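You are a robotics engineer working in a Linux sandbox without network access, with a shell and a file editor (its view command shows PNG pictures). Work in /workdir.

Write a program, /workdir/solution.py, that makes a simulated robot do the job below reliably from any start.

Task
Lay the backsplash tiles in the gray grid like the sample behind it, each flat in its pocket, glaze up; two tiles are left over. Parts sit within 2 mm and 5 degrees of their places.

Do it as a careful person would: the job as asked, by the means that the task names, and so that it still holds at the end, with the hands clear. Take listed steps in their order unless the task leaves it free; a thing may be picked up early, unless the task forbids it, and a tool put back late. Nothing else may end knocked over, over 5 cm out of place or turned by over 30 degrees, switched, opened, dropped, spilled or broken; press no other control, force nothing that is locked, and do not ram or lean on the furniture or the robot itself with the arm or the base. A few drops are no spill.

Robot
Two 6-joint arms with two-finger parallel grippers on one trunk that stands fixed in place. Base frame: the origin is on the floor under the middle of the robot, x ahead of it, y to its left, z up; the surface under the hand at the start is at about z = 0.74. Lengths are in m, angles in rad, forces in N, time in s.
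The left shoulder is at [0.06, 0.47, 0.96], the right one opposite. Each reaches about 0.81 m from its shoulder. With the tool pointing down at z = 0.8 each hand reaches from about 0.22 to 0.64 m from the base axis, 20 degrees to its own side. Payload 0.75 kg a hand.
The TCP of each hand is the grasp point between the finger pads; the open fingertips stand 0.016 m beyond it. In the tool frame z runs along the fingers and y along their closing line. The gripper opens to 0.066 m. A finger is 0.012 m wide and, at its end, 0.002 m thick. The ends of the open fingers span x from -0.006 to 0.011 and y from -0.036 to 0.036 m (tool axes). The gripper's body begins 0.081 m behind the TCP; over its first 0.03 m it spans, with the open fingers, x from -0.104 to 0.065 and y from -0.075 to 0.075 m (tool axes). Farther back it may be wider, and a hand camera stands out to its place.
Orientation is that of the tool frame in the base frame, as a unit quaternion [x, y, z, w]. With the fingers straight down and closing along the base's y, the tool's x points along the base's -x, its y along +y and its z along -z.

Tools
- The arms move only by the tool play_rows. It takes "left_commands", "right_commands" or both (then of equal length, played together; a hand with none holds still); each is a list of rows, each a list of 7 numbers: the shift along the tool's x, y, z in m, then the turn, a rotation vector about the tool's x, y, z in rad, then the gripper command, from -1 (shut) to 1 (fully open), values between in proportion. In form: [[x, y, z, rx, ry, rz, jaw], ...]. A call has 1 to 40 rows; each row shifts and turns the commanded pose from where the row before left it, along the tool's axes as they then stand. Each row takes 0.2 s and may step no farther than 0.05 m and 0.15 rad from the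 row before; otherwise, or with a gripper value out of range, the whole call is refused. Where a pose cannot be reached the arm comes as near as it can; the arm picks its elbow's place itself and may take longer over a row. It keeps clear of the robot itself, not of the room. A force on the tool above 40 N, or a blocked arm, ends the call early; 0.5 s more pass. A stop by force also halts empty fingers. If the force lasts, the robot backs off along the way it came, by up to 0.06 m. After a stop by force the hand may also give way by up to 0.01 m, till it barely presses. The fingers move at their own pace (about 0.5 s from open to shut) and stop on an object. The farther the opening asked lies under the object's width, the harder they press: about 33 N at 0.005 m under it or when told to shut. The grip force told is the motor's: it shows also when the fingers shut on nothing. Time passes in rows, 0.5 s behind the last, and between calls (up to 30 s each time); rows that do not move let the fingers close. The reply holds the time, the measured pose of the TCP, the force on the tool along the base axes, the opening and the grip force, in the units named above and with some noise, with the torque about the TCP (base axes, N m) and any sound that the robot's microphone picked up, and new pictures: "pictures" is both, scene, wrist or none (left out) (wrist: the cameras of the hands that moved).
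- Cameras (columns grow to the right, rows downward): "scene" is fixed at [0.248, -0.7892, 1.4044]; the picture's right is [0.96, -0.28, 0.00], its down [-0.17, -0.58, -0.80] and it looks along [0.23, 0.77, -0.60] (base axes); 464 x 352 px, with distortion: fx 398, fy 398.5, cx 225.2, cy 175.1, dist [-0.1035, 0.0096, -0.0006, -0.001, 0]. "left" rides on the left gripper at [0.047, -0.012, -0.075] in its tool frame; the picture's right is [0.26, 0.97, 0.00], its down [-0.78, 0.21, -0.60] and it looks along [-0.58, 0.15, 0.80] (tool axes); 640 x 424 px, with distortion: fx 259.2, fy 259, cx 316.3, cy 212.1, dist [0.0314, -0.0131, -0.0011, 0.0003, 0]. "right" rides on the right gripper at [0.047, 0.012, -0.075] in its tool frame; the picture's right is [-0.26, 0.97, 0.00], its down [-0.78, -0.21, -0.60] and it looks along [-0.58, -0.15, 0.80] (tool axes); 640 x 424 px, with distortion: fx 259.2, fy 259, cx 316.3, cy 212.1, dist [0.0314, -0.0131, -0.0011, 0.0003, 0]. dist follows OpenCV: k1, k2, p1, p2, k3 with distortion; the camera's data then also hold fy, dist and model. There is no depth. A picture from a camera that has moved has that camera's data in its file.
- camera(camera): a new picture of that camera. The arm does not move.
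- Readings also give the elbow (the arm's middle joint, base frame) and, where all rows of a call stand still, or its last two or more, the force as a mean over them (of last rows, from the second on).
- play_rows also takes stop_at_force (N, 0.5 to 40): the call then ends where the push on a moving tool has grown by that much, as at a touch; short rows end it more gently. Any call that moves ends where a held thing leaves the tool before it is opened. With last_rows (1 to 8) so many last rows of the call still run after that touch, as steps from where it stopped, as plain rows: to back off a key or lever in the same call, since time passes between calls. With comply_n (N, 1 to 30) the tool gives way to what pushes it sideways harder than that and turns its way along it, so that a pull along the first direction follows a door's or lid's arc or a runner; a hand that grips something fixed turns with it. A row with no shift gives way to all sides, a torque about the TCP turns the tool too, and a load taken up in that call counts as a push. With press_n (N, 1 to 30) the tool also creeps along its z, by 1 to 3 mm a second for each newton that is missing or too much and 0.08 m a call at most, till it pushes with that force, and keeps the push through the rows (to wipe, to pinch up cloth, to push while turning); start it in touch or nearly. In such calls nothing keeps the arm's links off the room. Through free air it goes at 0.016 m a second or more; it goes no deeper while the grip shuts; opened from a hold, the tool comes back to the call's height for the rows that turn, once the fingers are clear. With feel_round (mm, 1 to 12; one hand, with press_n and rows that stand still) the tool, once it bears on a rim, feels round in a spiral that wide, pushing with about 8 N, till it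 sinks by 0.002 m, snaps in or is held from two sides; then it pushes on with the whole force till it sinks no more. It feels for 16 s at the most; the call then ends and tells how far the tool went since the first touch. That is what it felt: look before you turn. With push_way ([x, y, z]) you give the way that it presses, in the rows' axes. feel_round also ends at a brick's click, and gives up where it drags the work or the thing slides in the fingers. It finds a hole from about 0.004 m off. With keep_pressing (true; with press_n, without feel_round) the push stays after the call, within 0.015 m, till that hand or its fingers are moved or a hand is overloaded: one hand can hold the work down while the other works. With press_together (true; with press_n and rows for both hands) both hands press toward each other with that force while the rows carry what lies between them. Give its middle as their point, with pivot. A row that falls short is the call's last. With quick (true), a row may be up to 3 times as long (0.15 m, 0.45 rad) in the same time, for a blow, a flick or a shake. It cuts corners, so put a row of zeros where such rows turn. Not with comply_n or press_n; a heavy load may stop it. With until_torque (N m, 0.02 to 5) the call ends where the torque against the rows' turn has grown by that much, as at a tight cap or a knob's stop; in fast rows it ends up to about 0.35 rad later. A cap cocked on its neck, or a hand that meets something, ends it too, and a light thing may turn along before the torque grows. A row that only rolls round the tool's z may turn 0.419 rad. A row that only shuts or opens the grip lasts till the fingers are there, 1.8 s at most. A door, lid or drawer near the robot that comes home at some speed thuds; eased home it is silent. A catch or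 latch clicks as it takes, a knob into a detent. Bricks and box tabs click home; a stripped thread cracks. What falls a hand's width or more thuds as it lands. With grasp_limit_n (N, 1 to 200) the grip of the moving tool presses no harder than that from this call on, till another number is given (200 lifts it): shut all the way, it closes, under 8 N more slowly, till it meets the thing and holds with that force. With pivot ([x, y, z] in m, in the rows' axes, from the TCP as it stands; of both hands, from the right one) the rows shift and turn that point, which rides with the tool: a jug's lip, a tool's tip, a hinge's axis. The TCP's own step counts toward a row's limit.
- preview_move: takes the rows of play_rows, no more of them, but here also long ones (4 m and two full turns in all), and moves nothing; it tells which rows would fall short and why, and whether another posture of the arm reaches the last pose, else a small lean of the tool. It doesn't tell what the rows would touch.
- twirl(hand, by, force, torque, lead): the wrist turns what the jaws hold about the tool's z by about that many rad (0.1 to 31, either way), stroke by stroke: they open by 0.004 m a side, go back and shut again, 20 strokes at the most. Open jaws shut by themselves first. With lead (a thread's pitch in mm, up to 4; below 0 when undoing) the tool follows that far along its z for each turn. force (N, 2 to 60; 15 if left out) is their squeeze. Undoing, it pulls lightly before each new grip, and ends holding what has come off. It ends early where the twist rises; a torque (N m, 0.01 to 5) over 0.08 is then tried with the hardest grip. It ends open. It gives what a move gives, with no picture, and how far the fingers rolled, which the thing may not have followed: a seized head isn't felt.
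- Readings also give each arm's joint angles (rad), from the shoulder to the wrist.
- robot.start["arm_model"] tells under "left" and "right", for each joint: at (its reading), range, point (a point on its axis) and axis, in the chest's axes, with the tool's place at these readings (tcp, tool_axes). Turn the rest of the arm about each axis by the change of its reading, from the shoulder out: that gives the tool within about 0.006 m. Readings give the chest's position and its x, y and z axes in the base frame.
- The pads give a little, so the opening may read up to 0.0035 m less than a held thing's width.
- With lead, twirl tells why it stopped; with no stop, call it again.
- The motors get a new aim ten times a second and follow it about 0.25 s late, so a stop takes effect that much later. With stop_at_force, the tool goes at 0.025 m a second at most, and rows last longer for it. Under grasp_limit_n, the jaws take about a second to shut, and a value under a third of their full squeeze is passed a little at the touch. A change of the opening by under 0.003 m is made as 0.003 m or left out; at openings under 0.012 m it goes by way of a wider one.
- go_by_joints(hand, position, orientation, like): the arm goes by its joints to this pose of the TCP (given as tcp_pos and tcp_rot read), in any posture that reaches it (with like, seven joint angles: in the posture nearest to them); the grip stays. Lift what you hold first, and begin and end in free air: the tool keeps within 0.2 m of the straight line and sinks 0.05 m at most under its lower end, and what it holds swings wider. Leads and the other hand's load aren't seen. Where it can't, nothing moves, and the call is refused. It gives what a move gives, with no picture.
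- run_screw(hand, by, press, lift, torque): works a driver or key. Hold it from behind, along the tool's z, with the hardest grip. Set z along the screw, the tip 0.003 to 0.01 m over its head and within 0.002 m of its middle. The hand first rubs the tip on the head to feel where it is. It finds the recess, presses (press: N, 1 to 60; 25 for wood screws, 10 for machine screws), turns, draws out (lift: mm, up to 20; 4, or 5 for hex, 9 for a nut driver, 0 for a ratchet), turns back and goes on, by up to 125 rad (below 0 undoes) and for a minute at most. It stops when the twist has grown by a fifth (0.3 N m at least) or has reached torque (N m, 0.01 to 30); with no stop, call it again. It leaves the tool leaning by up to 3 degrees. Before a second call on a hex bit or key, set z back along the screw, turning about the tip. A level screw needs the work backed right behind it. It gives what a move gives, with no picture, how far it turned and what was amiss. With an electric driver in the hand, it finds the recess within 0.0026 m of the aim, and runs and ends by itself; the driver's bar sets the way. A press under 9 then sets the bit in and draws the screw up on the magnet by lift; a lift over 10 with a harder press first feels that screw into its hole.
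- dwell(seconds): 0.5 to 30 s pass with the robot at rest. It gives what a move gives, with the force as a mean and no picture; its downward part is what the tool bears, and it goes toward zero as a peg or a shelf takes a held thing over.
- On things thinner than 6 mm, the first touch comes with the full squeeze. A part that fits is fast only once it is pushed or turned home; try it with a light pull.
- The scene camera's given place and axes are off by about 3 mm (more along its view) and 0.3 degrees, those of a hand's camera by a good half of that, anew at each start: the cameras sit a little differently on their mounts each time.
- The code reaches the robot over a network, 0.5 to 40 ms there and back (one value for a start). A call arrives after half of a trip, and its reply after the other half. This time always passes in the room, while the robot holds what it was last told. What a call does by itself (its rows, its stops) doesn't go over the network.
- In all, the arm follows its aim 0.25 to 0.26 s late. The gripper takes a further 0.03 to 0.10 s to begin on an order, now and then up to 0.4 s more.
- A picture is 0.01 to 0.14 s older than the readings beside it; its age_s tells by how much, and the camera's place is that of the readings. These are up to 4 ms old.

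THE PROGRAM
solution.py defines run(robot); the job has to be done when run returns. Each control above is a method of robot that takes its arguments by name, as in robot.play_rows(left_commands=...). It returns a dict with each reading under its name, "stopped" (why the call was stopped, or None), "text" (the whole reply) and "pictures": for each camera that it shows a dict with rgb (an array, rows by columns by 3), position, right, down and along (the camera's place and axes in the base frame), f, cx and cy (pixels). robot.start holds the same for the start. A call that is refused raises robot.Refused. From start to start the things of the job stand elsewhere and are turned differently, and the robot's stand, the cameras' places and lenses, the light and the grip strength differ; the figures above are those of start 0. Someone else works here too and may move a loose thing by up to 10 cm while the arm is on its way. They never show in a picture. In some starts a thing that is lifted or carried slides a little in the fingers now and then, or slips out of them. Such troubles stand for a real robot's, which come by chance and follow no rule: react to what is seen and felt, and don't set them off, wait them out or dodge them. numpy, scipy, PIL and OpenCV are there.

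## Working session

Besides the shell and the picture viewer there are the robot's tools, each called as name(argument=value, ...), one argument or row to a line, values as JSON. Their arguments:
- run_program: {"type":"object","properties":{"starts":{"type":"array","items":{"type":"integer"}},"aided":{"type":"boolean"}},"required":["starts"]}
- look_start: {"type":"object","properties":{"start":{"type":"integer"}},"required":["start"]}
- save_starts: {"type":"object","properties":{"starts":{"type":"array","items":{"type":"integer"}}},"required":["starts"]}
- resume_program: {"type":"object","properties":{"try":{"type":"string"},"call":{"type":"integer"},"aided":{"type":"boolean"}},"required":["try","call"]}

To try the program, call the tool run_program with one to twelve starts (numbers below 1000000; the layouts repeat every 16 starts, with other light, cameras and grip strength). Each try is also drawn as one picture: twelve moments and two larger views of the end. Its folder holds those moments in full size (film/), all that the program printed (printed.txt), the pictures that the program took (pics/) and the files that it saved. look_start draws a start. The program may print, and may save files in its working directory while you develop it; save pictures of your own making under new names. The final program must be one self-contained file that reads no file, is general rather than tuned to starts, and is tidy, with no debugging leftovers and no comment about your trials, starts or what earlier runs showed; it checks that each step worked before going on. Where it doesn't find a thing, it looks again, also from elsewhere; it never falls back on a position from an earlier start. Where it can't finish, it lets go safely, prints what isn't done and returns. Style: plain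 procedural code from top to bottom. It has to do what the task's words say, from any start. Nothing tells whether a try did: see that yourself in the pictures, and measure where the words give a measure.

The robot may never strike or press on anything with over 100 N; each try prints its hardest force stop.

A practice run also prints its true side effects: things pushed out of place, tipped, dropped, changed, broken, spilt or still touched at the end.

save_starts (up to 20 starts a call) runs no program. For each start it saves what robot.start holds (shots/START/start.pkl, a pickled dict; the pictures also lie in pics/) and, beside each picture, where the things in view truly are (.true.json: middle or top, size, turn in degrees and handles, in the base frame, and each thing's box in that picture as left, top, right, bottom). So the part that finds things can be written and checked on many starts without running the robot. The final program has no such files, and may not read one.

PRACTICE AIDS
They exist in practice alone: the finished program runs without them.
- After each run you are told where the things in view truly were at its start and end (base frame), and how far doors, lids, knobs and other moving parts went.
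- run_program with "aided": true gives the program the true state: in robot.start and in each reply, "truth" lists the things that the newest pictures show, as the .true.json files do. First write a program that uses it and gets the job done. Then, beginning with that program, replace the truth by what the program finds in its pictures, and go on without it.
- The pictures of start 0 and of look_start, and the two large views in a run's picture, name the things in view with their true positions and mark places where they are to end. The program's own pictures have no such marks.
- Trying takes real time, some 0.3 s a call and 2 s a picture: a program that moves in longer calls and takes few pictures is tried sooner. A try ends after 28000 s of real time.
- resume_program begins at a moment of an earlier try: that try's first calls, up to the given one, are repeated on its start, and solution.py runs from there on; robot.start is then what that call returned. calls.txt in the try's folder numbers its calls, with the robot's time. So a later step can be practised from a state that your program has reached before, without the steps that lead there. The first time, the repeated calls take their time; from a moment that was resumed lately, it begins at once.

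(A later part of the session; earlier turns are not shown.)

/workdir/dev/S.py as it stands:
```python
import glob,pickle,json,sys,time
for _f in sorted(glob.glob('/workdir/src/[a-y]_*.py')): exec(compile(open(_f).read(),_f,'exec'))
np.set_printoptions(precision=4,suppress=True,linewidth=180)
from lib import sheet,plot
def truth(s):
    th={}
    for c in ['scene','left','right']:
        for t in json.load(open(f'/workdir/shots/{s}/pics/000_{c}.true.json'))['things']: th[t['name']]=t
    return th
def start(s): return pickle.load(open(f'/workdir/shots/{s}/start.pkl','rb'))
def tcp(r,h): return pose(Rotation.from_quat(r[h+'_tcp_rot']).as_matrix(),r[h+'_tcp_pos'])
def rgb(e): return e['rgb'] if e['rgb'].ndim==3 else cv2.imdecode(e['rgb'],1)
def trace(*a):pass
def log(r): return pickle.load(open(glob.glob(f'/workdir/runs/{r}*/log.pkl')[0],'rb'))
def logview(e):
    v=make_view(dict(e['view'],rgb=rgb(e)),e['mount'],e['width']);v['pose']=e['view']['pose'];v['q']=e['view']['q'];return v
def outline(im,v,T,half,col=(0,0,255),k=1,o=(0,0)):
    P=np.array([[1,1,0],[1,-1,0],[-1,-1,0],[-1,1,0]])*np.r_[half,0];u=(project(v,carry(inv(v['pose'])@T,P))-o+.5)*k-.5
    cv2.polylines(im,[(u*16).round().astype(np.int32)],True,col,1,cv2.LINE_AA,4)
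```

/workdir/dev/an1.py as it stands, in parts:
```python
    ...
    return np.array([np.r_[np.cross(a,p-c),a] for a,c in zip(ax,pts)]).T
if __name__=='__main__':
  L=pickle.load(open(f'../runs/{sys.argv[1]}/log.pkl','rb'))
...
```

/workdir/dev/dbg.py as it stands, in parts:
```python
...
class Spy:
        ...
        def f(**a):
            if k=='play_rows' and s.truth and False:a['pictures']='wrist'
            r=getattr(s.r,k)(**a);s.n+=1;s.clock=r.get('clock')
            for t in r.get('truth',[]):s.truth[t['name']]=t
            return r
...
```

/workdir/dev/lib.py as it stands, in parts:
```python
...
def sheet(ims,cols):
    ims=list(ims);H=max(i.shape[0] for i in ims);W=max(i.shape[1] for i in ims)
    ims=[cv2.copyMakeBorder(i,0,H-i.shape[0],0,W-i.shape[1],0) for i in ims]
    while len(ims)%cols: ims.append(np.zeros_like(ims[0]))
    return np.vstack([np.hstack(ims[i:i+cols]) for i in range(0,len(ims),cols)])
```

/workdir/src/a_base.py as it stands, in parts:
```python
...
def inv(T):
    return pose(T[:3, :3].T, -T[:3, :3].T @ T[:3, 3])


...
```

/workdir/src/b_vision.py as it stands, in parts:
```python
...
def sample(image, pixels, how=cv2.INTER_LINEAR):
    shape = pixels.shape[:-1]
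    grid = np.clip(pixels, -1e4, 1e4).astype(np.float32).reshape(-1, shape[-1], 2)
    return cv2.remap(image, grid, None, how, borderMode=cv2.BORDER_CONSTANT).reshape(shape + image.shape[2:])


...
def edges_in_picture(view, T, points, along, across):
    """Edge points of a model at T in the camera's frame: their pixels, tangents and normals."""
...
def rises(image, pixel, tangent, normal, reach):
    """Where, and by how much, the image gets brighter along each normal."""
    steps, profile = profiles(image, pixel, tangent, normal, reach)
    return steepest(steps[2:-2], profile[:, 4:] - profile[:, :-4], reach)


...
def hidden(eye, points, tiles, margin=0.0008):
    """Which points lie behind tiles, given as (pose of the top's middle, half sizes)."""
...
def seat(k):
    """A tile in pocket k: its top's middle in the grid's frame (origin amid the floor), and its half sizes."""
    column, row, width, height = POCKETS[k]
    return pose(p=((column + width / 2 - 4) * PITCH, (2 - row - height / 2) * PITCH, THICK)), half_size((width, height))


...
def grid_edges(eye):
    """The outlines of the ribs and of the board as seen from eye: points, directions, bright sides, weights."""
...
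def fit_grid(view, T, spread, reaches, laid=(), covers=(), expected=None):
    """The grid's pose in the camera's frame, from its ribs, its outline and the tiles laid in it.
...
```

```bash
cd /workdir/runs/012_start9; ls; head -150 trace.txt
```

```text
calls.txt
film
film.png
log.pkl
pics
printed.txt
solution.py
trace.txt
[4 p2] travel 0 0 15
[6 p2] travel 0 0 6
[9 p3] study (-1.6, 0.6, 0.22) ((369), (0.9))
[9 p3] travel 0 0 10
[12 p4] study (-2.2, 0.1, 0.26) ((397), (0.95))
[12 p4] travel 0 0 30
[15 p5] study (-0.2, 0.1, 0.28) ((450), (0.96))
[15 p5] travel 0 0 10
[18 p6] study (0.0, 0.7, 0.24) ((378), (0.92))
[18 p6] travel 0 0 8
[21 p7] study (0.7, 0.35, 0.24) ((380), (0.9))
[21 p7] travel 0 0 30
[25 p8] study (0.62, 0.22, -0.6, 0.55, 0.27) ((270), (0.96))
[25 p8] travel 0 0 3
[28 p9] study (0.42, 0.2, -0.9, 0.3, 0.28) ((165), (0.9))
[28 p9] travel 0 0 5
[31 p10] study (0.52, 0.36, -0.5, 0.3, 0.28) ((349), (0.99))
[31 p10] calibrated [1.32 1.   1.46 2.62 2.68 2.49 1.64 1.39 1.69 2.25] [-0.62 -0.1  -0.54  5.21 -1.83  0.01] [ 0.49  0.19  0.63 -1.34 -1.09 -1.29]
[31 p10] travel 0 0 6
[33 p10] travel 0 0 42
[38 p11] study (-0.8, 0.45, 0.32) ((424), (0.99))
[38 p11] travel 0 0 35
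[42 p12] study (-1.6, 0.6, 0.22) ((359), (0.93))
[42 p12] travel 0 0 5
[45 p13] study (-2.2, 0.1, 0.26) ((213), (0.96))
[45 p13] travel 0 0 30
[48 p14] study (-0.2, 0.1, 0.28) ((272), (0.86))
[48 p14] travel 0 0 5
[51 p15] study (0.0, 0.7, 0.24) ((426), (0.98))
[51 p15] travel 0 0 3
[54 p16] study (0.7, 0.35, 0.24) ((305), (0.97))
[54 p16] travel 0 0 29
[58 p17] study (0.62, 0.22, -0.6, 0.55, 0.27) ((355), (0.96))
[58 p17] travel 0 0 3
[61 p18] study (0.42, 0.2, -0.9, 0.3, 0.28) None
[61 p18] travel 0 0 5
[64 p19] study (0.52, 0.36, -0.5, 0.3, 0.28) ((103), (0.96))
[64 p19] calibrated [1.61 1.06 1.45 2.56 2.81 2.87 1.81 1.8  1.86 2.5  1.98 1.98 1.97 1.59 2.39 1.7  1.24 2.65] [-1.08 -0.15  0.03  0.61  0.55 -1.12] [ 0.6   0.9  -0.72 -5.14  0.7  -0.02]
[64 p19] travel 0 0 5
[66 p19] travel 0 0 37
[70 p20] travel 0 0 37
[73 p20] travel 0 0 37
[77 p21] match 0 [-0.47  0.06  0.26] [-0.42  0.06  0.31] [ 0.45 -0.25] large cream tile
[77 p21] match 1 [-1.19 -0.18 -0.15] [-0.96 -0.12 -0.  ] [0.43 0.3 ] short brown tile
[77 p21] match 2 [ 0.4   0.67 -0.06] [0.36 0.67 0.02] [0.42 0.13] square teal tile
[77 p21] match 3 [-0.29 -0.04 -0.41] [-0.3  -0.02 -0.27] [ 0.57 -0.35] short black tile
[77 p21] match 4 [-0.36  0.    0.31] [-0.37 -0.    0.28] [0.52 0.12] square white tile
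[77 p21] match 5 [-0.36  0.01  0.31] [-0.33  0.01  0.3 ] [ 0.49 -0.38] short white tile
[77 p21] match 6 [-0.24 -0.04 -0.57] [-0.31 -0.03 -0.27] [ 0.57 -0.24] square black tile
[77 p21] match 7 [ 0.49  0.76 -0.08] [0.3  0.59 0.05] [0.52 0.22] short teal tile
[77 p21] match 8 [-1.26  0.78  0.11] [-1.21  0.69  0.17] [0.38 0.22] small yellow tile
[77 p21] match 9 [-1.25 -0.19 -0.16] [-0.89 -0.1   0.07] [ 0.65 -0.29] long brown tile
[77 p21] match 10 [ 0.49  0.75 -0.08] [0.12 0.42 0.1 ] [ 0.42 -0.34] small teal tile
[77 p21] match 11 [-0.42  0.03  0.23] [-0.37 -0.    0.24] [0.58 0.29] small cream tile
[77 p21] ===== large cream tile ('right', array([0.04, 0.03]), (0.5), (0.6), True)
[77 p21] travel 0 0 37
[80 p21] travel 0 0 19
[83 p22] first False 1.0 [0.2  1.   1.   0.85] [-3.19  5.24  2.23  0.21  1.5  -6.69]
[85 p23] second 0.98 [0.5  1.   1.   0.92] [-3.12  5.21  2.08  0.53 -0.59 -8.2 ]
[87 p23] settled 1 [ 0.83 -0.65  0.62  1.1  -1.43 -0.44]
[89 p23] shut 0.0518 27.7 [ 0.88 -0.47 -1.47 -0.69 -1.23 -1.03]
[89 p23] travel 0 0 15
[92 p24] held 1.0 [1.   0.77 1.   0.77] [ 0.28 -0.04 -0.75  2.62  8.35 -0.67]
[92 p24] grid 300 0.92 [-0.15  0.57  0.31  0.12 -3.2   4.29]
[93 p24] settled 0 [ 0.81 -0.33  1.07  1.27 -5.21  2.37]
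[94 p25] held 1.0 [1.   0.77 1.   0.77] [ -0.29   0.     0.06  -0.04 -12.53  -2.16]
[94 p25] grid 227 0.89 [ 0.61  0.02  0.14 -0.58 -3.16 -1.52]
[95 p25] settled 1 [ 0.19 -0.35 -0.1   2.5   7.5  -0.52]
[98 p25] landed [-0.19  0.02 -1.92  2.06  0.4  -3.34] ('TRUE', array([0.7, 0.5, 1. ]), (0.0), 1)
[100 p25] released 0.0578 [-0.29  0.15 -1.8   5.06  0.37 -4.11] ('TRUE', array([ 0.7,  0.5, -0. ]), (0.0), 0)
[105 p27] grid 298 0.92 [-0.82  0.25  0.24 -1.05 -3.39  1.79]
[105 p27] grid 348 0.93 [ 0.72 -0.92  0.11  0.07 -3.3  -3.28]
[105 p27] seat 0.98 [1.   0.92 0.55 1.  ] [ 0.68  0.2   1.2  -6.17 14.43  2.06] [1.95 1.62 0.78 0.45] ('TRUE', array([ 0.7,  0.5, -0. ]), (0.0), 0)
[105 p27] ===== square teal tile ('left', array([0.03, 0.03]), (0.0), (0.0), False)
[105 p27] travel 0 0 15
[107 p27] travel 0 0 9
[110 p28] first False 1.0 [0.  0.7 1.  1. ] [ 0.95 -0.34  1.17  0.2  -0.35  3.12]
[112 p29] second 0.99 [0.5 0.8 1.  1. ] [ 0.84 -0.35  0.7   0.9  -1.77  2.64]
[114 p29] settled 1 [-0.01  0.24 -0.62  9.2  -0.28 -3.64]
[117 p29] shut 0.0517 27.6 [ 0.1   0.03 -0.33  8.13  1.42 -3.71]
[117 p29] travel 0 0 4
[124 p29] ===== square teal tile ('right', array([0.03, 0.03]), (0.0), (0.0), True)
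[124 p29] travel 0 0 11
[126 p29] travel 0 0 10
[129 p30] first False 1.0 [0.  1.  1.  0.7] [ 2.19 -0.29  0.5   0.12  0.21 -9.63]
[131 p31] second 0.91 [0.45 0.85 1.   0.75] [ 2.14 -0.39  0.02 -1.23  0.89 -9.37]
[132 p31] settled 0 [ 0.25  0.86  0.75 -1.03  0.33  4.31]
[134 p31] shut 0.0517 28.1 [ 0.01  0.38 -0.66 -5.39 -0.95  5.25]
[134 p31] travel 0 0 4
[137 p32] held 1.0 [1.  0.7 1.  0.7] [-0.2  -0.07  0.8   1.42 -9.97  4.59]
[137 p32] grid 167 0.93 [-0.08  0.51  0.66 -2.03 -0.92 -3.06]
[139 p32] settled 1 [-0.09 -0.34 -0.32 -7.6   3.6   2.37]
[140 p33] held 1.0 [1.  0.7 1.  0.7] [ 0.04  0.    0.07 -0.14  0.54  0.53]
[140 p33] grid 155 0.9 [ 0.24 -0.32  0.57 -1.7  -0.14 -1.39]
[140 p33] settled 0 [-0.28 -0.08 -0.49 -7.79  2.27  0.45]
[143 p33] blocked [ -1.9    0.68  -4.3  -10.53   2.05   0.65] ('TRUE', array([-1.1,  0.6,  4. ]), (0.0), 0)
[145 p34] held 1.0 [1.  0.7 1.  0.7] [  0.01  -0.04   0.12  -0.75 -11.57  -0.43]
[145 p34] grid 161 0.93 [-0.05  0.2   0.21 -2.04 -0.8   0.56]
[146 p34] settled 1 [ 0.27 -0.11 -1.19 10.06 12.3   1.21]
[148 p34] landed [ 0.59 -0.55 -1.21  2.34  3.14  0.37] ('TRUE', array([ 1. , -0.1, -0. ]), (0.0), 1)
[150 p34] released 0.0578 [ 0.18 -0.72 -1.65  0.85  4.5   0.22] ('TRUE', array([-0.1,  0.7, -0. ]), (0.0), 0)
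[155 p36] grid 193 0.95 [ 0.08 -0.2   0.21 -1.95 -2.13  0.16]
[155 p36] grid 166 0.94 [-0.25 -0.41  0.18 -2.23 -0.56 -0.66]
[155 p36] seat 0.9 [1.  0.8 0.5 0.7] [-0.34  0.31  0.19 -3.24 -1.46  1.1 ] [0.24 0.07 0.32 0.15] ('TRUE', array([-0.1,  0.7, -0. ]), (0.0), 0)
[155 p36] ===== short brown tile ('left', array([0.01, 0.03]), (0.0), (0.0), False)
[155 p36] travel 0 0 12
[157 p36] travel 0 0 7
[160 p37] first True 1.0 [1. 1. 1. 1.] [ 1.21 -0.2   1.81  0.89  0.41  5.37]
[162 p38] second 0.9 [1.   1.   0.65 1.  ] [ 1.3  -0.15  1.37  1.59  2.94  5.76]
[163 p38] settled 0 [-0.12  0.72  0.35  2.57 -0.33  5.06]
[166 p38] shut 0.0515 27.8 [ 0.97  1.29  1.37  5.45 -5.59  6.88]
[166 p38] travel 0 0 7
[173 p38] ===== short brown tile ('right', array([0.01, 0.03]), (0.1), (0.1), True)
[173 p38] travel 0 0 11
[175 p38] travel 0 0 10
[178 p39] first True 1.0 [1. 1. 1. 1.] [ 1.4  -1.2   0.91 -0.47 -0.17  2.69]
[180 p40] second 0.93 [1.   1.   0.75 1.  ] [ 1.57 -1.23  0.39  0.35  0.43  4.16]
[181 p40] settled 0 [-0.07 -0.11 -1.25  2.2   0.13 -2.44]
[184 p40] shut 0.0515 27.9 [ 0.5  -1.54  1.3  -5.34 -4.17  2.86]
[184 p40] travel 0 0 6
[187 p41] held 1.0 [1.   0.14 1.   0.14] [  0.75  -0.06  -0.1   -0.91 -33.09  -2.78]
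[187 p41] held 1.0 [1.   0.29 1.   0.29] [ 1.53 -0.08  0.77 -0.95 45.02 -3.64]
[187 p41] grid 260 0.97 [-0.1   0.43  0.23 -0.25 -1.89  3.48]
[188 p41] settled 0 [ 0.16 -0.47  2.93 -1.95 -6.14  0.24]
[189 p42] held 0.96 [0.9  0.29 1.   0.29] [ -0.37   0.    -0.4   -0.46 -41.73   0.47]
[189 p42] grid 234 0.97 [ 0.29 -0.44 -0.09 -0.51 -1.72 -0.84]
[198 p42] settled 9 [ -0.    -0.32   0.16 -15.6   24.06  -2.75]
[201 p42] blocked [ -2.07   0.91  -5.01 -15.7   26.84  -2.54] ('TRUE', array([-1.7,  0.9,  4. ]), (0.0), 2)
[203 p43] held 1.0 [1.   0.29 1.   0.14] [ -0.27   0.07  -0.35   0.46 -31.38  -0.98]
[203 p43] grid 237 0.97 [-0.27  0.43  0.33 -0.31 -2.25  0.84]
[208 p43] settled 5 [ 0.1  -0.09  1.16  0.47  9.15 -0.01]
[211 p43] landed [ 0.16  0.35 -0.92  0.74  8.91  1.29] ('TRUE', array([ 0.4,  0.2, -0. ]), (0.0), 1)
[213 p43] released 0.0585 [-0.11  0.23  1.44  3.35 11.69  3.86] ('TRUE', array([-0.7,  1.1, -0. ]), (0.0), 0)
[218 p45] grid 287 0.96 [ 0.16  0.22  0.18 -0.16 -2.61  0.45]
[218 p45] grid 273 0.97 [-0.09 -0.52 -0.22 -0.97 -2.96 -1.62]
[218 p45] seat 0.9 [0.95 0.93 1.   0.64] [ -0.5    0.79   0.76 -10.73  -8.65  -0.89] [0.93 0.36 1.15 0.58] ('TRUE', array([-0.7,  1.1, -0. ]), (0.0), 0)
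[218 p45] ===== short black tile ('right', array([0.03, 0.01]), (0.0), (0.0), True)
[218 p45] travel 0 0 9
[221 p46] first False 0.86 [0.  0.9 1.  0.8] [ -6.84   0.07  -0.43   0.07   0.2  -10.31]
[223 p47] second 0.72 [0.5  0.55 0.93 0.65] [-6.28  0.13  2.21  0.23 -0.66 -7.98]
[225 p47] settled 1 [ 0.05  0.66 -0.56  2.27 -4.44 -1.04]
[228 p47] shut 0.0235 28.5 [ 0.32  1.1  -0.73  3.23 -6.17 -0.9 ]
[228 p47] travel 0 0 8
[231 p48] held 1.0 [1.  0.7 1.  0.5] [ 0.61 -0.15  1.29  0.2  16.45  0.47]
[231 p48] grid 108 0.84 [ 0.37 -1.24 -1.73 -8.31 -3.39 -0.8 ]
[232 p48] settled 0 [ 0.55 -0.08  0.14  3.4   3.21  2.67]
[233 p49] held 0.92 [1.  0.5 1.  0.5] [ -0.99  -0.2   -0.01   0.16 -56.71  -3.55]
[233 p49] grid 84 0.79 [ 0.23  0.04 -1.62 -7.98 -5.1   1.78]
[241 p49] settled 8 [ 0.17 -0.37 -0.63  0.11 14.47 -1.81]
[244 p49] blocked [-0.88  1.64 -3.64 -9.36  4.32 -1.28] ('TRUE', array([-0.5, -0.4, -0. ]), (0.0), 1)
```

View /workdir/runs/012_start9/film.png

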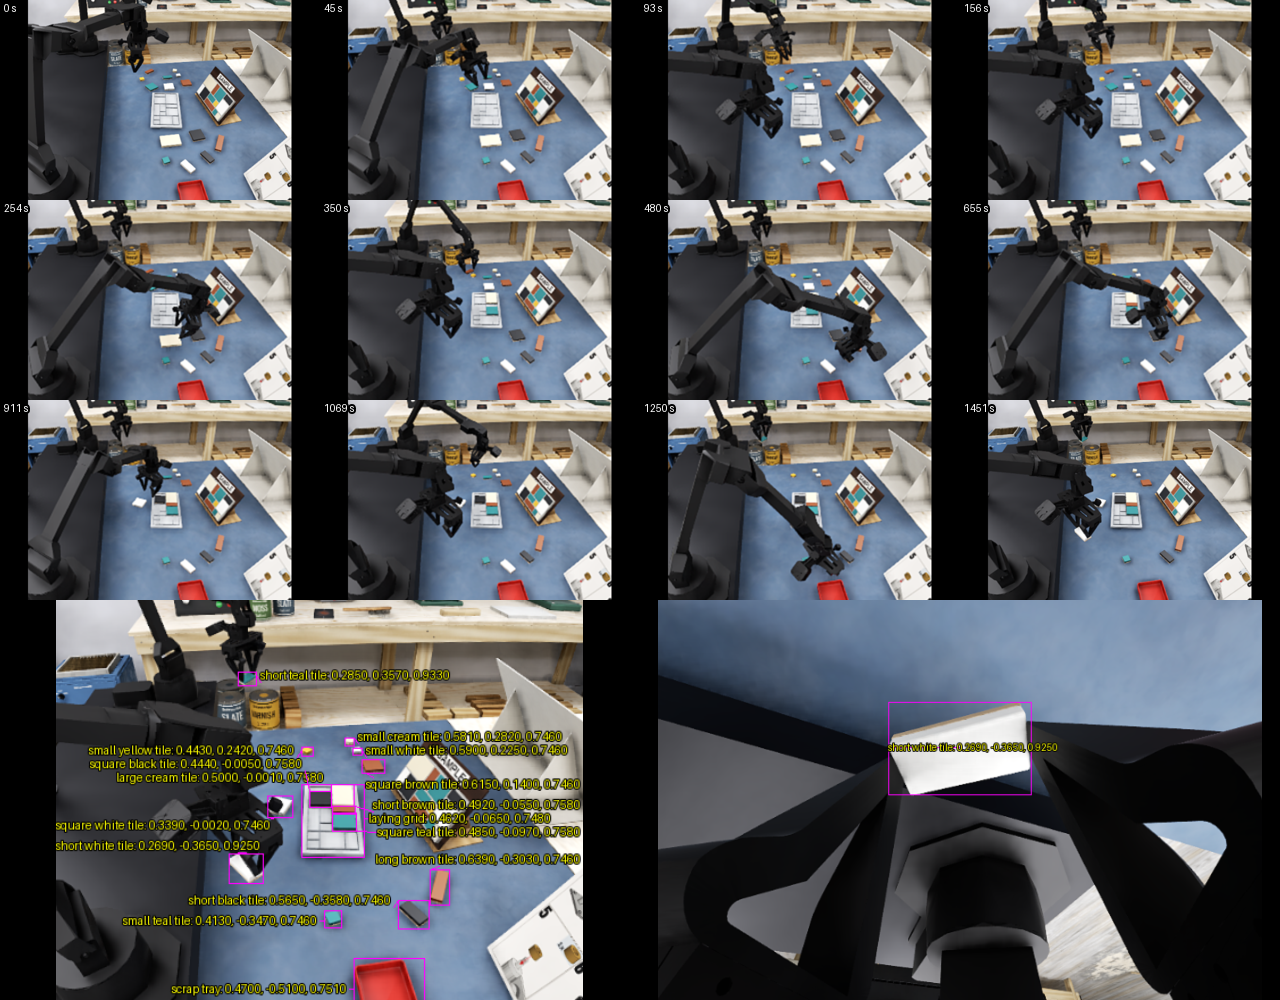

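```bash
cd /workdir/runs/012_start9; tail -n +151 trace.txt | grep -v travel | cut -c1-170 | head -210; cat printed.txt | head -20
```

```text
[246 p50] held 0.77 [1.  0.5 1.  0.1] [ -0.09   0.13  -0.05  -0.67 -23.39   0.29]
[246 p50] grid 98 0.96 [-0.58  1.48  0.79 -2.17 -1.41 -1.24]
[253 p50] settled 7 [ 0.02  0.19 -1.58 -2.74 15.08  4.22]
[256 p50] blocked [-0.21  0.8  -3.43 -9.27  7.48  4.58] ('TRUE', array([-0.6,  0.6,  3. ]), (0.0), 0)
[258 p51] held 0.92 [1.  0.5 1.  0.5] [ 1.39  0.04  0.92  0.36 18.69  2.87]
[258 p51] grid 93 0.93 [ 0.05  0.07  0.46 -1.45 -0.46 -2.16]
[268 p51] unsettled [ -0.67  -0.84  -1.11  -3.67 -15.9    0.45]
[268 p51] blocked [ -1.91   0.5   -8.11  -3.67 -15.9    0.45] ('TRUE', array([-0.6,  0.6,  6. ]), (0.0), 0)
[277 p51] ===== short black tile ('right', array([0.03, 0.01]), (0.0), (0.0), True)
[280 p52] first False 0.96 [0.  0.9 1.  0.7] [-2.39  0.23 -0.5   0.08  0.05 -2.09]
[282 p53] second 0.74 [0.5  0.45 1.   0.65] [-1.64  0.18  2.01 -0.44  2.67 -2.03]
[283 p53] settled 0 [ 0.42 -0.19  0.48 -3.06 -2.7  -2.66]
[286 p53] shut 0.0235 27.7 [ 0.15  1.44 -0.63  2.95 -1.4   0.37]
[289 p54] held 0.96 [1.  0.7 1.  0.4] [ 1.1  -0.08  1.33  0.77 11.92  0.81]
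[289 p54] grid 120 0.92 [ 0.21 -0.17  0.22 -2.03 -1.63  1.19]
[291 p54] settled 1 [-0.44  0.73  0.14  3.42 11.47  2.48]
[292 p55] held 0.88 [1.  0.4 1.  0.5] [ 0.62 -0.11  1.05  0.06 -7.57 -1.39]
[292 p55] grid 94 0.9 [ 0.25  0.1   0.4  -2.75 -2.44  0.43]
[299 p55] settled 7 [-0.32 -0.29 -0.21  0.4  15.47 -1.71]
[302 p55] blocked [-2.59  2.06 -6.41  4.61 19.86 -2.65] ('TRUE', array([-0.8,  1.6,  4. ]), (0.0), 0)
[304 p56] held 0.92 [1.  0.4 1.  0.5] [ 0.58  0.01  1.3  -0.87 -0.54 -1.12]
[304 p56] grid 89 0.88 [-0.28 -0.24  0.2  -2.09 -1.54  0.16]
[311 p56] settled 7 [-0.39  0.52 -1.81 -9.15 -8.66 -1.84]
[314 p56] blocked [ -1.94   2.42  -7.65 -11.76 -11.51  -3.67] ('TRUE', array([0.2, 1.7, 4. ]), (0.0), 0)
[316 p57] held 0.84 [0.86 0.4  1.   0.4 ] [ 0.75 -0.01 -0.15 -0.45 25.74 -1.78]
[316 p57] grid 94 0.87 [-0.17  0.07  0.08 -2.2  -2.71  0.31]
[326 p57] unsettled [  0.24   0.13  -0.55   2.83 -46.98   0.91]
[326 p57] blocked [ -0.81   1.38  -7.55   2.83 -46.98   0.91] ('TRUE', array([2.3, 1. , 4. ]), (0.0), 1)
[335 p57] ===== short black tile ('right', array([0.03, 0.01]), (0.0), (0.0), True)
[338 p58] first False 0.96 [0.  1.  1.  0.7] [-3.82  0.62 -0.53  0.09  0.17  0.32]
[340 p59] second 0.76 [0.5  0.4  1.   0.75] [-3.16  0.64  2.18 -0.3   1.51  1.2 ]
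[341 p59] settled 0 [-0.7  -0.25  1.08  0.45 -1.21 -1.06]
[343 p59] shut 0.0235 27.8 [-0.19  0.89  0.36  3.21 -1.92 -1.01]
[346 p60] held 0.96 [0.86 0.7  1.   0.5 ] [ 1.12 -0.13  0.99  0.72 10.75 -1.18]
[346 p60] grid 108 0.85 [ 0.29 -1.04 -1.82 -8.19 -2.71 -0.08]
[347 p60] settled 0 [-0.66  0.9   2.01 -2.24 -1.75 -3.07]
[348 p61] held 0.88 [1.  0.4 1.  0.5] [ -0.88  -0.14   0.41   0.25 -64.94  -2.91]
[348 p61] grid 101 0.93 [-0.06  1.04  0.29 -2.55 -2.45  0.78]
[352 p61] settled 4 [-0.15 -0.04 -0.85 -3.21  2.35 -0.38]
[355 p61] blocked [-1.92  1.48 -5.21 -4.5   0.79 -0.22] ('TRUE', array([-1.8,  1.4,  3. ]), (0.0), 1)
[357 p62] held 0.96 [1.  0.6 1.  0.5] [  1.28   0.06   0.73  -0.34 -17.55   2.4 ]
[357 p62] grid 95 0.94 [ 0.08  0.21  0.12 -1.74 -2.7  -0.62]
[366 p62] settled 9 [-0.61  0.3   0.21  3.49 21.59  0.55]
[369 p62] blocked [-0.87  0.4  -2.85 -0.42 19.72  1.22] ('TRUE', array([ 1.5, -0.1, -0. ]), (0.0), 1)
[371 p63] held 0.88 [1.  0.3 1.  0.4] [ -1.52  -0.13  -0.62   0.82 -37.21  -1.18]
[371 p63] grid 96 0.96 [-0.3  -0.06  0.4  -2.13 -2.46 -0.02]
[381 p63] unsettled [ 0.34  0.86 -1.28  7.11 10.08 -2.76]
[381 p63] blocked [-1.3   2.27 -8.28  7.11 10.08 -2.76] ('TRUE', array([-0.9,  2.5,  7. ]), (0.0), 2)
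[390 p63] ===== short black tile ('right', array([0.03, 0.01]), (0.0), (0.0), True)
[393 p64] first False 0.92 [0.  0.8 1.  0.7] [-0.48  0.93 -0.53  0.18  0.21  1.84]
[395 p65] second 0.74 [0.5 0.5 1.  0.6] [-0.03  0.94  2.04  0.07 -0.09  6.97]
[396 p65] settled 0 [ 0.72  0.9   1.03  0.01  0.26 -6.22]
[398 p65] shut 0.0235 28.3 [ 1.31  2.54 -1.37  4.89 -3.8  -8.98]
[401 p66] held 0.88 [1.  0.7 1.  0.2] [ 0.57  0.02  0.52  0.22 17.99  0.61]
[401 p66] grid 118 0.92 [ 0.2  -0.27  0.34 -1.17 -2.78 -0.81]
[402 p66] settled 0 [-0.75 -0.05  0.57 -2.52 -2.34  1.52]
[403 p67] held 0.73 [1.  0.4 1.  0.1] [ -0.87  -0.09  -0.34  -0.21 -41.5   -0.98]
[403 p67] grid 96 0.89 [-0.01  0.1   0.29 -2.08 -3.62  1.39]
[413 p67] unsettled [ 0.23  1.09 -0.57  4.47 43.27 -1.74]
[413 p67] blocked [-1.19  2.36 -7.57  4.47 43.27 -1.74] ('TRUE', array([-0.9,  2.5,  7. ]), (0.0), 1)
[415 p68] held 0.92 [1.  0.5 1.  0.5] [  0.16  -0.13   1.04   0.53 -29.24  -2.19]
[415 p68] grid 93 0.91 [ 0.03  0.22  0.36 -2.1  -2.37 -0.97]
[423 p68] settled 8 [ 0.46  0.33 -0.77 -0.43 22.37  0.1 ]
[426 p68] blocked [ -0.65   0.83  -3.27 -12.75  11.84   0.93] ('TRUE', array([0.4, 0.7, 1. ]), (0.0), 3)
[428 p69] held 0.96 [1.  0.6 1.  0.5] [  0.1    0.08   0.41  -0.19 -17.89  -1.07]
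[428 p69] grid 92 0.93 [ 0.3   0.04  0.22 -1.6  -0.52 -1.01]
[430 p69] settled 2 [-0.07  0.13 -1.28 -0.73 10.52 -0.53]
[433 p69] blocked [-1.14  0.88 -4.11 -3.2   7.36 -2.82] ('TRUE', array([-0.6,  0.6,  2. ]), (0.0), 4)
[442 p69] ===== square black tile ('right', array([0.03, 0.03]), (0.1), (0.2), True)
[446 p70] first True 0.89 [0.6 1.  0.7 0.8] [-1.5   0.84  1.19  0.08 -0.09 -3.11]
[448 p71] second 0.88 [0.8  0.95 0.9  0.65] [-1.25  0.81  1.06 -0.63  2.92 -1.66]
[450 p71] settled 1 [-0.29 -0.83 -1.02 -0.5  -6.61  2.25]
[453 p71] shut 0.0517 28.1 [ 0.01  0.22  0.42  1.71 -6.67  2.84]
[456 p72] held 0.97 [0.9 0.7 1.  0.6] [ -0.32  -0.07   0.39   2.38 -15.49   0.9 ]
[456 p72] grid 91 0.71 [-1.97  2.27  0.03 -1.34 -4.81  1.21]
[457 p72] settled 0 [-0.03 -0.12 -3.2  -5.55  3.43 -2.45]
[458 p73] held 0.81 [1.  0.3 1.  0.3] [  0.01  -0.28   0.48  -0.31 -24.68  -1.3 ]
[458 p73] grid 75 0.84 [-0.3  -0.91  0.2  -0.52 -4.46  6.32]
[466 p73] ===== square black tile ('right', array([0.03, 0.03]), (0.1), (0.3), True)
[469 p74] first False 0.83 [0.2 0.8 0.7 0.8] [  2.9    0.99  -0.32  -0.28   0.27 -10.3 ]
[471 p75] second 0.86 [0.6  0.95 0.8  0.65] [2.78 1.24 1.17 0.5  0.41 1.33]
[472 p75] settled 0 [-0.06 -0.64 -0.21 -0.09 -0.18 -2.11]
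[475 p75] shut 0.0517 27.7 [-0.03 -0.12  0.38  3.87 -2.48 -3.88]
[478 p76] held 0.97 [1.  0.6 1.  0.7] [  0.73  -0.08   0.36   1.68 -21.34  -2.19]
[478 p76] grid 96 0.85 [ 0.22 -0.3   0.1  -1.14 -4.38 -1.79]
[479 p76] settled 0 [-0.46  0.06 -1.21 -1.74  1.12  0.6 ]
[480 p77] held 0.94 [1.  0.5 1.  0.7] [  0.03  -0.1    0.14  -0.46 -10.24  -0.15]
[480 p77] grid 85 0.89 [-0.37  0.3  -0.06 -2.65 -3.64  1.11]
[490 p77] unsettled [ 0.25 -0.4  -2.71 -4.53 12.61  1.09]
[490 p77] blocked [-0.87 -2.32 -9.71 -4.53 12.61  1.09] ('TRUE', array([-2.7,  2.5,  9. ]), (0.0), 1)
[492 p78] held 0.88 [1.  0.5 1.  0.5] [-0.04 -0.02  0.08  0.05 -6.94 -0.15]
[492 p78] grid 73 0.86 [-0.74  0.37  0.28 -1.62 -4.16  2.86]
[500 p78] ===== square black tile ('right', array([0.03, 0.03]), (0.1), (0.3), True)
[503 p79] first True 0.81 [0.3 0.8 0.6 0.8] [ 1.58  0.87 -0.56 -0.03 -0.08 -3.85]
[505 p80] second 0.82 [0.65 0.9  0.75 0.6 ] [1.23 0.98 1.24 0.   0.64 0.61]
[507 p80] settled 1 [-0.98 -0.27 -0.82 -2.05  4.28 -1.83]
[511 p80] shut 0.0517 28.0 [ 0.14  0.6   0.87  2.33  3.99 -2.96]
[514 p81] held 1.0 [1.  0.7 1.  0.7] [  0.47  -0.07  -0.05   0.87 -18.66   1.21]
[514 p81] grid 80 0.71 [ 1.95 -1.03 -1.13 -0.21 -4.43  0.88]
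[515 p81] settled 0 [-0.43  0.57 -1.64 -5.12  4.79 -0.25]
[516 p82] held 0.97 [1.  0.6 1.  0.7] [ 0.05 -0.01  0.05 -0.37 -5.71 -0.37]
[516 p82] grid 91 0.88 [-0.93  0.24 -0.09 -2.07 -4.29 -6.13]
[526 p82] unsettled [ -0.36  -0.86  -1.   -10.96  11.71  -1.52]
[526 p82] blocked [ -1.23  -2.35  -8.   -10.96  11.71  -1.52] ('TRUE', array([-2.7,  2.5,  7. ]), (0.0), 1)
[528 p83] held 0.88 [1.  0.5 1.  0.5] [ -0.04  -0.17   0.25   0.12 -12.88  -1.17]
[528 p83] grid 84 0.88 [-0.1   0.6  -0.05 -1.96  1.38  2.21]
[533 p83] settled 5 [-0.22  0.13 -0.94  6.8  15.27  1.43]
[536 p83] blocked [-1.46 -2.05 -4.3   2.87 17.22 -1.7 ] ('TRUE', array([-2.9,  3.5,  4. ]), (0.0), 0)
[538 p84] held 0.91 [0.8 0.6 1.  0.7] [ 0.44  0.03  0.42 -0.99 -1.41 -0.4 ]
[538 p84] grid 73 0.84 [-0.19 -0.14  0.16 -1.91 -3.4   0.97]
[546 p84] settled 8 [  0.43  -0.1   -0.33 -10.09  -3.51   1.26]
[549 p84] blocked [ -0.52  -1.74  -4.61 -10.23   2.41   0.14] ('TRUE', array([-2.4,  0.5,  4. ]), (0.0), 0)
[558 p84] ===== square black tile ('right', array([0.03, 0.03]), (0.1), (0.3), True)
[561 p85] first False 0.83 [0.2 0.8 0.7 0.8] [ 0.09  0.56 -0.78  0.17 -0.17 -1.49]
[563 p86] second 0.83 [0.55 0.9  0.75 0.7 ] [-0.    0.74  1.2  -0.73  2.47  1.45]
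[567 p86] settled 3 [-0.82  0.02 -1.08  3.17 -2.13  3.33]
[570 p86] shut 0.0517 27.9 [ 0.35  0.44  2.69  5.37 -6.14  2.08]
[573 p87] held 0.94 [0.8 0.7 1.  0.6] [-0.38 -0.07  0.44  2.11  3.49  0.69]
[573 p87] grid 97 0.84 [ 0.44 -0.51  0.09 -0.29 -4.58 -0.06]
[575 p87] settled 1 [ 0.13  0.76 -0.55  5.33 -2.8  -1.75]
[576 p88] held 0.97 [1.  0.7 1.  0.6] [ 0.49 -0.02  0.34 -0.45 12.44  0.24]
[576 p88] grid 80 0.87 [-0.25  0.17 -0.04 -2.42 -4.09 -2.37]
[586 p88] unsettled [ -0.08   0.89   1.99  -5.74 -15.7   -0.46]
[586 p88] blocked [ -0.4    0.24  -5.01  -5.74 -15.7   -0.46] ('TRUE', array([-0.3, -0.2,  2. ]), (0.0), 0)
[588 p89] held 0.97 [1.  0.7 1.  0.6] [ -0.28  -0.33  -1.01  -2.09 -13.25  -2.18]
[588 p89] grid 87 0.86 [ 0.    0.21 -0.08 -0.73 -4.74  0.28]
[597 p89] settled 9 [-0.21 -0.32  0.52  9.06  5.96  3.01]
[600 p89] blocked [-1.07 -2.04 -5.74  4.97  7.72  3.26] ('TRUE', array([-2.4,  0.5,  4. ]), (0.0), 1)
[602 p90] held 0.88 [1.  0.4 1.  0.5] [ -0.96   0.21  -0.93   0.77 -22.58  -0.65]
[602 p90] grid 89 0.88 [ 0.45 -0.34 -0.13 -1.58 -4.28 -0.74]
[612 p90] unsettled [ 0.69  0.48  0.31 -1.01 31.33 -0.48]
[613 p90] landed [ 0.84  0.67 -1.52  5.45 25.87 -1.62] ('TRUE', array([ 0.7,  0. , -0. ]), (0.0), 1)
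[615 p90] released 0.0578 [ 0.26  0.41 -2.61  5.21 27.74 -0.05] ('TRUE', array([-0.3, -0.2, -0. ]), (0.0), 0)
[620 p92] grid 117 0.87 [-0.26  0.11  0.04  0.45 -4.95  1.05]
[620 p92] grid 115 0.85 [ 0.42 -0.88 -0.29  0.97 -4.3  -3.04]
[620 p92] seat 0.73 [0.4  0.65 0.6  0.95] [ 0.27  0.24  2.98 84.52  6.46 -4.78] [0.92 5.4  0.57 5.04] ('TRUE', array([-0.3, -0.2, -0. ]), (0.0), 0)
[620 p92] ===== square white tile ('left', array([0.03, 0.03]), (0.1), (0.1), False)
[627 p93] first False 1.0 [0.  0.7 1.  1. ] [0.98 2.61 3.03 0.15 0.13 0.61]
[629 p94] second 0.85 [0.5  0.85 0.5  1.  ] [1.56 2.66 2.74 1.42 1.58 1.4 ]
[633 p94] settled 3 [-0.17  0.43 -1.    4.58  7.4   1.08]
[636 p94] shut 0.0517 27.6 [ 0.15 -0.13 -0.29 -1.46  7.21  0.88]
[644 p94] ===== square white tile ('right', array([0.03, 0.03]), (0.1), (0.0), True)
[652 p95] first False 1.0 [0.1 1.  1.  0.7] [-3.67 -1.19  1.78 -0.03  0.1   4.27]
[654 p96] second 0.67 [0.5  0.5  0.5  0.75] [-2.31 -1.65  0.89 -0.42  0.02 -2.64]
[657 p96] settled 2 [ 0.81 -0.65  0.06 -2.82  0.36 -1.01]
[660 p96] shut 0.0517 28.2 [ 1.39 -0.6   0.25 -2.22 -2.39 -0.69]
[663 p97] held 0.82 [0.9 0.5 1.  0.4] [ 0.54 -0.13  0.05 -2.1  39.43 -1.79]
[663 p97] grid 285 0.93 [ 0.77 -0.08 -0.12  1.01  0.58 -2.69]
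[664 p97] settled 0 [-0.15 -0.84  0.29 -2.55 -0.5   0.1 ]
[665 p98] held 0.88 [0.9 0.4 1.  0.7] [ 0.05 -0.02  0.16  0.85 -4.84 -1.6 ]
[665 p98] grid 250 0.81 [-1.73  0.03 -0.21  1.2  -3.12 -0.36]
[670 p98] settled 5 [ 0.36  0.45  0.09  4.22 -8.87  1.62]
[673 p98] blocked [  1.32  -1.54  -5.81   1.31 -11.79   1.98] ('TRUE', array([-4.3,  1.5,  4. ]), (0.0), 0)
[675 p99] held 0.94 [0.9 0.6 1.  0.7] [-0.26  0.   -0.17  0.81 10.95 -0.06]
[675 p99] grid 248 0.79 [-0.11 -0.02 -0.01  0.6  -2.71  0.56]
[677 p99] settled 2 [  0.38  -0.2   -0.57   6.94 -15.27  -1.31]
[680 p99] blocked [  0.88  -1.67  -5.36   6.67 -15.26   0.58] ('TRUE', array([-3.3,  1.7,  4. ]), (0.0), 0)
[682 p100] held 0.97 [0.9 0.7 1.  0.7] [-0.03 -0.01 -0.03 -0.27  6.93  0.63]
[682 p100] grid 255 0.83 [ 0.22  0.08 -0.1   0.71 -2.59 -0.68]
[683 p100] settled 1 [  0.37   0.39  -0.73   1.72 -13.76   2.54]
[686 p100] blocked [ 0.82 -0.75 -5.19  4.16 -7.81  1.38] ('TRUE', array([-3.1,  0.7,  3. ]), (0.0), 0)
[694 p100] ===== square white tile ('right', array([0.03, 0.03]), (0.1), (0.0), True)
[697 p101] first False 1.0 [0.  1.  1.  0.7] [-2.67  1.49  1.54  0.28  0.19  3.56]
[699 p102] second 0.63 [0.5 0.5 0.5 0.6] [-1.03  0.99  1.03  0.48 -0.66 -1.3 ]
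[701 p102] settled 1 [ 0.35 -0.28 -0.03  0.15 -2.06  3.64]
[704 p102] shut 0.0517 27.5 [ 0.57 -1.62 -0.64 -5.34 -3.49  0.85]
[707 p103] held 0.88 [0.9 0.5 1.  0.6] [ 1.28 -0.08  0.18 -0.29 39.09  1.76]
[707 p103] grid 286 0.94 [ 1.46 -0.23  0.06  1.05  0.86  0.76]
[708 p103] settled 0 [ 0.12  0.2   0.42  1.45 -1.26  2.56]
[709 p104] held 0.82 [0.9 0.4 1.  0.5] [ 0.02  0.01  0.08  0.74 -2.29 -0.42]
[709 p104] grid 254 0.83 [-1.79  0.14 -0.3   0.87 -2.75 -0.56]
[711 p104] settled 2 [-0.04 -0.06  0.24 -3.33 -9.91  1.12]
[714 p104] blocked [  0.96  -1.76  -5.56  -4.85 -11.35   1.38] ('TRUE', array([-3.3,  1.7,  4. ]), (0.0), 0)
[716 p105] held 0.94 [0.9 0.6 1.  0.7] [-0.29 -0.05 -0.04  0.05 13.88 -1.08]
[716 p105] grid 251 0.81 [ 0.11 -0.02 -0.08  1.24 -2.26  0.29]
[719 p105] settled 3 [  0.04  -0.27  -0.45  -7.18 -16.49  -2.43]
[722 p105] blocked [  0.87  -1.63  -5.22  -6.03 -12.15  -2.32] ('TRUE', array([-3.3,  1.7,  4. ]), (0.0), 0)
[724 p106] held 1.0 [1.  0.7 1.  0.7] [-0.11 -0.01 -0.11 -0.72  8.44  0.82]
[724 p106] grid 251 0.8 [ 0.05 -0.01 -0.11  1.43 -2.47  0.51]
[724 p106] settled 0 [ 0.35  0.38  0.16 -0.78 -8.01 -5.33]
[727 p106] blocked [ 1.1  -0.36 -5.21  0.46 -3.66 -5.26] ('TRUE', array([-3.1,  0.7,  4. ]), (0.0), 0)
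[736 p106] ===== square white tile ('right', array([0.03, 0.03]), (0.1), (0.0), True)
[739 p107] first False 1.0 [0.  1.  1.  0.7] [-1.48  0.87  1.84  0.11 -0.1   4.28]
[741 p108] second 0.62 [0.5  0.5  0.5  0.55] [-0.74  0.3   0.87 -0.08 -0.97 -0.35]
[743 p108] settled 1 [-0.01 -0.36 -0.81 -5.3  -3.24  4.44]
[747 p108] shut 0.0517 28.4 [ 0.62 -0.4  -0.32 -4.75 -6.    4.78]
[750 p109] held 0.85 [0.9 0.5 1.  0.4] [ 1.74 -0.11  0.24 -1.29 35.94  4.09]
[750 p109] grid 264 0.86 [ 0.43 -0.73 -0.54 -1.53 -5.83  1.21]
[752 p109] settled 1 [ 0.45  0.19 -0.02 -3.82 -3.83  1.45]
[753 p110] held 0.82 [0.9 0.4 1.  0.4] [-0.    0.03  0.15  1.25 -6.45 -1.11]
[753 p110] grid 253 0.83 [-0.35  0.69 -0.2   1.54 -2.95 -1.82]
[754 p110] settled 1 [ 0.1  -0.12 -0.43 -4.84  5.27 -2.24]
[757 p110] blocked [ 1.28 -2.24 -5.23 -5.01  5.18 -0.67] ('TRUE', array([-3.3,  1.7,  4. ]), (0.0), 0)
[759 p111] held 0.97 [0.9 0.7 1.  0.6] [-0.33 -0.01 -0.2  -0.32 29.51  0.31]
[759 p111] grid 290 0.93 [1.42 0.02 0.09 0.67 0.43 0.1 ]
[765 p111] settled 6 [ -0.14  -0.02   0.06  -1.59 -19.18   3.47]
[768 p111] blocked [  0.24  -0.12  -4.01   0.93 -13.25   3.85] ('TRUE', array([-1., -0.,  3.]), (0.0), 0)
[770 p112] held 0.94 [0.9 0.6 1.  0.6] [ 0.06 -0.02  0.07 -0.04  5.02 -0.07]
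[770 p112] grid 251 0.82 [-1.57  0.22  0.15  1.14 -2.81 -0.16]
[771 p112] settled 1 [ -0.08   0.35   0.27   4.76 -16.11  -4.89]
[774 p112] blocked [  1.32  -1.09  -4.63   1.9  -18.93  -4.42] ('TRUE', array([-3.1,  0.7,  4. ]), (0.0), 0)
[783 p112] ===== short teal tile ('left', array([0.01, 0.03]), (1.0), (1.8), True)
[790 p113] first False 1.0 [0.9 1.  0.9 0. ] [-0.82  0.04  0.77  0.06 -0.    1.32]
[792 p114] second 0.97 [0.95 1.   0.9  0.43] [-0.74  0.01  0.71 -0.41 -0.07  1.14]
[798 p114] settled 5 [ 0.57  0.46 -0.6   0.73 -3.57  1.81]
[801 p114] shut 0.0515 28.4 [ 0.23 -1.73  2.37 -8.9  -2.17 -0.52]
[804 p115] held 0.77 [0.7  0.14 0.9  0.  ] [-0.44 -0.12  0.54  0.44  1.1   4.53]
[804 p115] held 1.0 [1.   0.14 1.   0.14] [ -0.07   0.05   0.73   0.86 169.9    3.67]
[812 p115] ===== short teal tile ('left', array([0.01, 0.03]), (1.1), (1.8), True)
[815 p116] first False 1.0 [0.9 1.  0.9 0. ] [ 0.65  1.16  0.74  0.28 -0.    7.49]
None 15 12
calls 1066 pics 168 real 778 cpu 107
```

```bash
cd /workdir/dev; cat > ov.py <<'E'
from S import *
# overlay: grid fit + held tile fit
def refit(e,v,reaches=(9,6,4,3,2,2)):
    eye=inv(v['pose']);cov=[]
    if e['held']:cov=[(inv(e['mount'])@e['held']['part'],e['held']['half'])]
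    return fit_grid(v,eye@e['G'],[0.004,0.004,0.003,0.01,0.01,0.03],reaches,e['laid'],cov),cov
if __name__=='__main__':
  L=log(sys.argv[1]);ims=[];k=float(sys.argv[3]) if len(sys.argv)>3 else 1.5
  for i in eval(sys.argv[2]):
    e=L[i];v=logview(e);f,cov=refit(e,v);im=cv2.resize(rgb(e)[...,::-1],None,fx=k,fy=k,interpolation=cv2.INTER_CUBIC)
    T=f['pose'];p,al,br,w=grid_edges(inv(T)[:3,3]);seen,px,tg,nm=edges_in_picture(v,T,p,al,br)
    tiles=[(T@seat(j)[0],seat(j)[1]) for j in e['laid']]
    ok=(sample(v['free'],px)>5)&(seen[:,2]>.02)&~hidden(np.zeros(3),seen,cov+tiles,.0015)
    off,h=rises(v['gray'],px[ok],tg[ok],nm[ok],5)
    for a,n,o,hh in zip(px[ok],nm[ok],off,h):
        c=(255,0,0) if hh<10 else (0,200,0) if abs(o)<.8 else (0,0,255)
        cv2.circle(im,tuple(((a+.5)*k-.5).round().astype(int)),2,c,-1)
    v0=dict(v,pose=np.eye(4))
    for P,half in tiles+cov:outline(im,v0,P,half,(255,0,255),k)
    cv2.putText(im,f"{i} {f['count']} {f['share']:.2f}",(3,im.shape[0]-6),0,.6,(0,255,255));ims.append(im)
  cv2.imwrite('m.png',sheet(ims,2))
E
python ov.py 012 "[47,71,96,97]" 1.4
```

```text
(no output)
```

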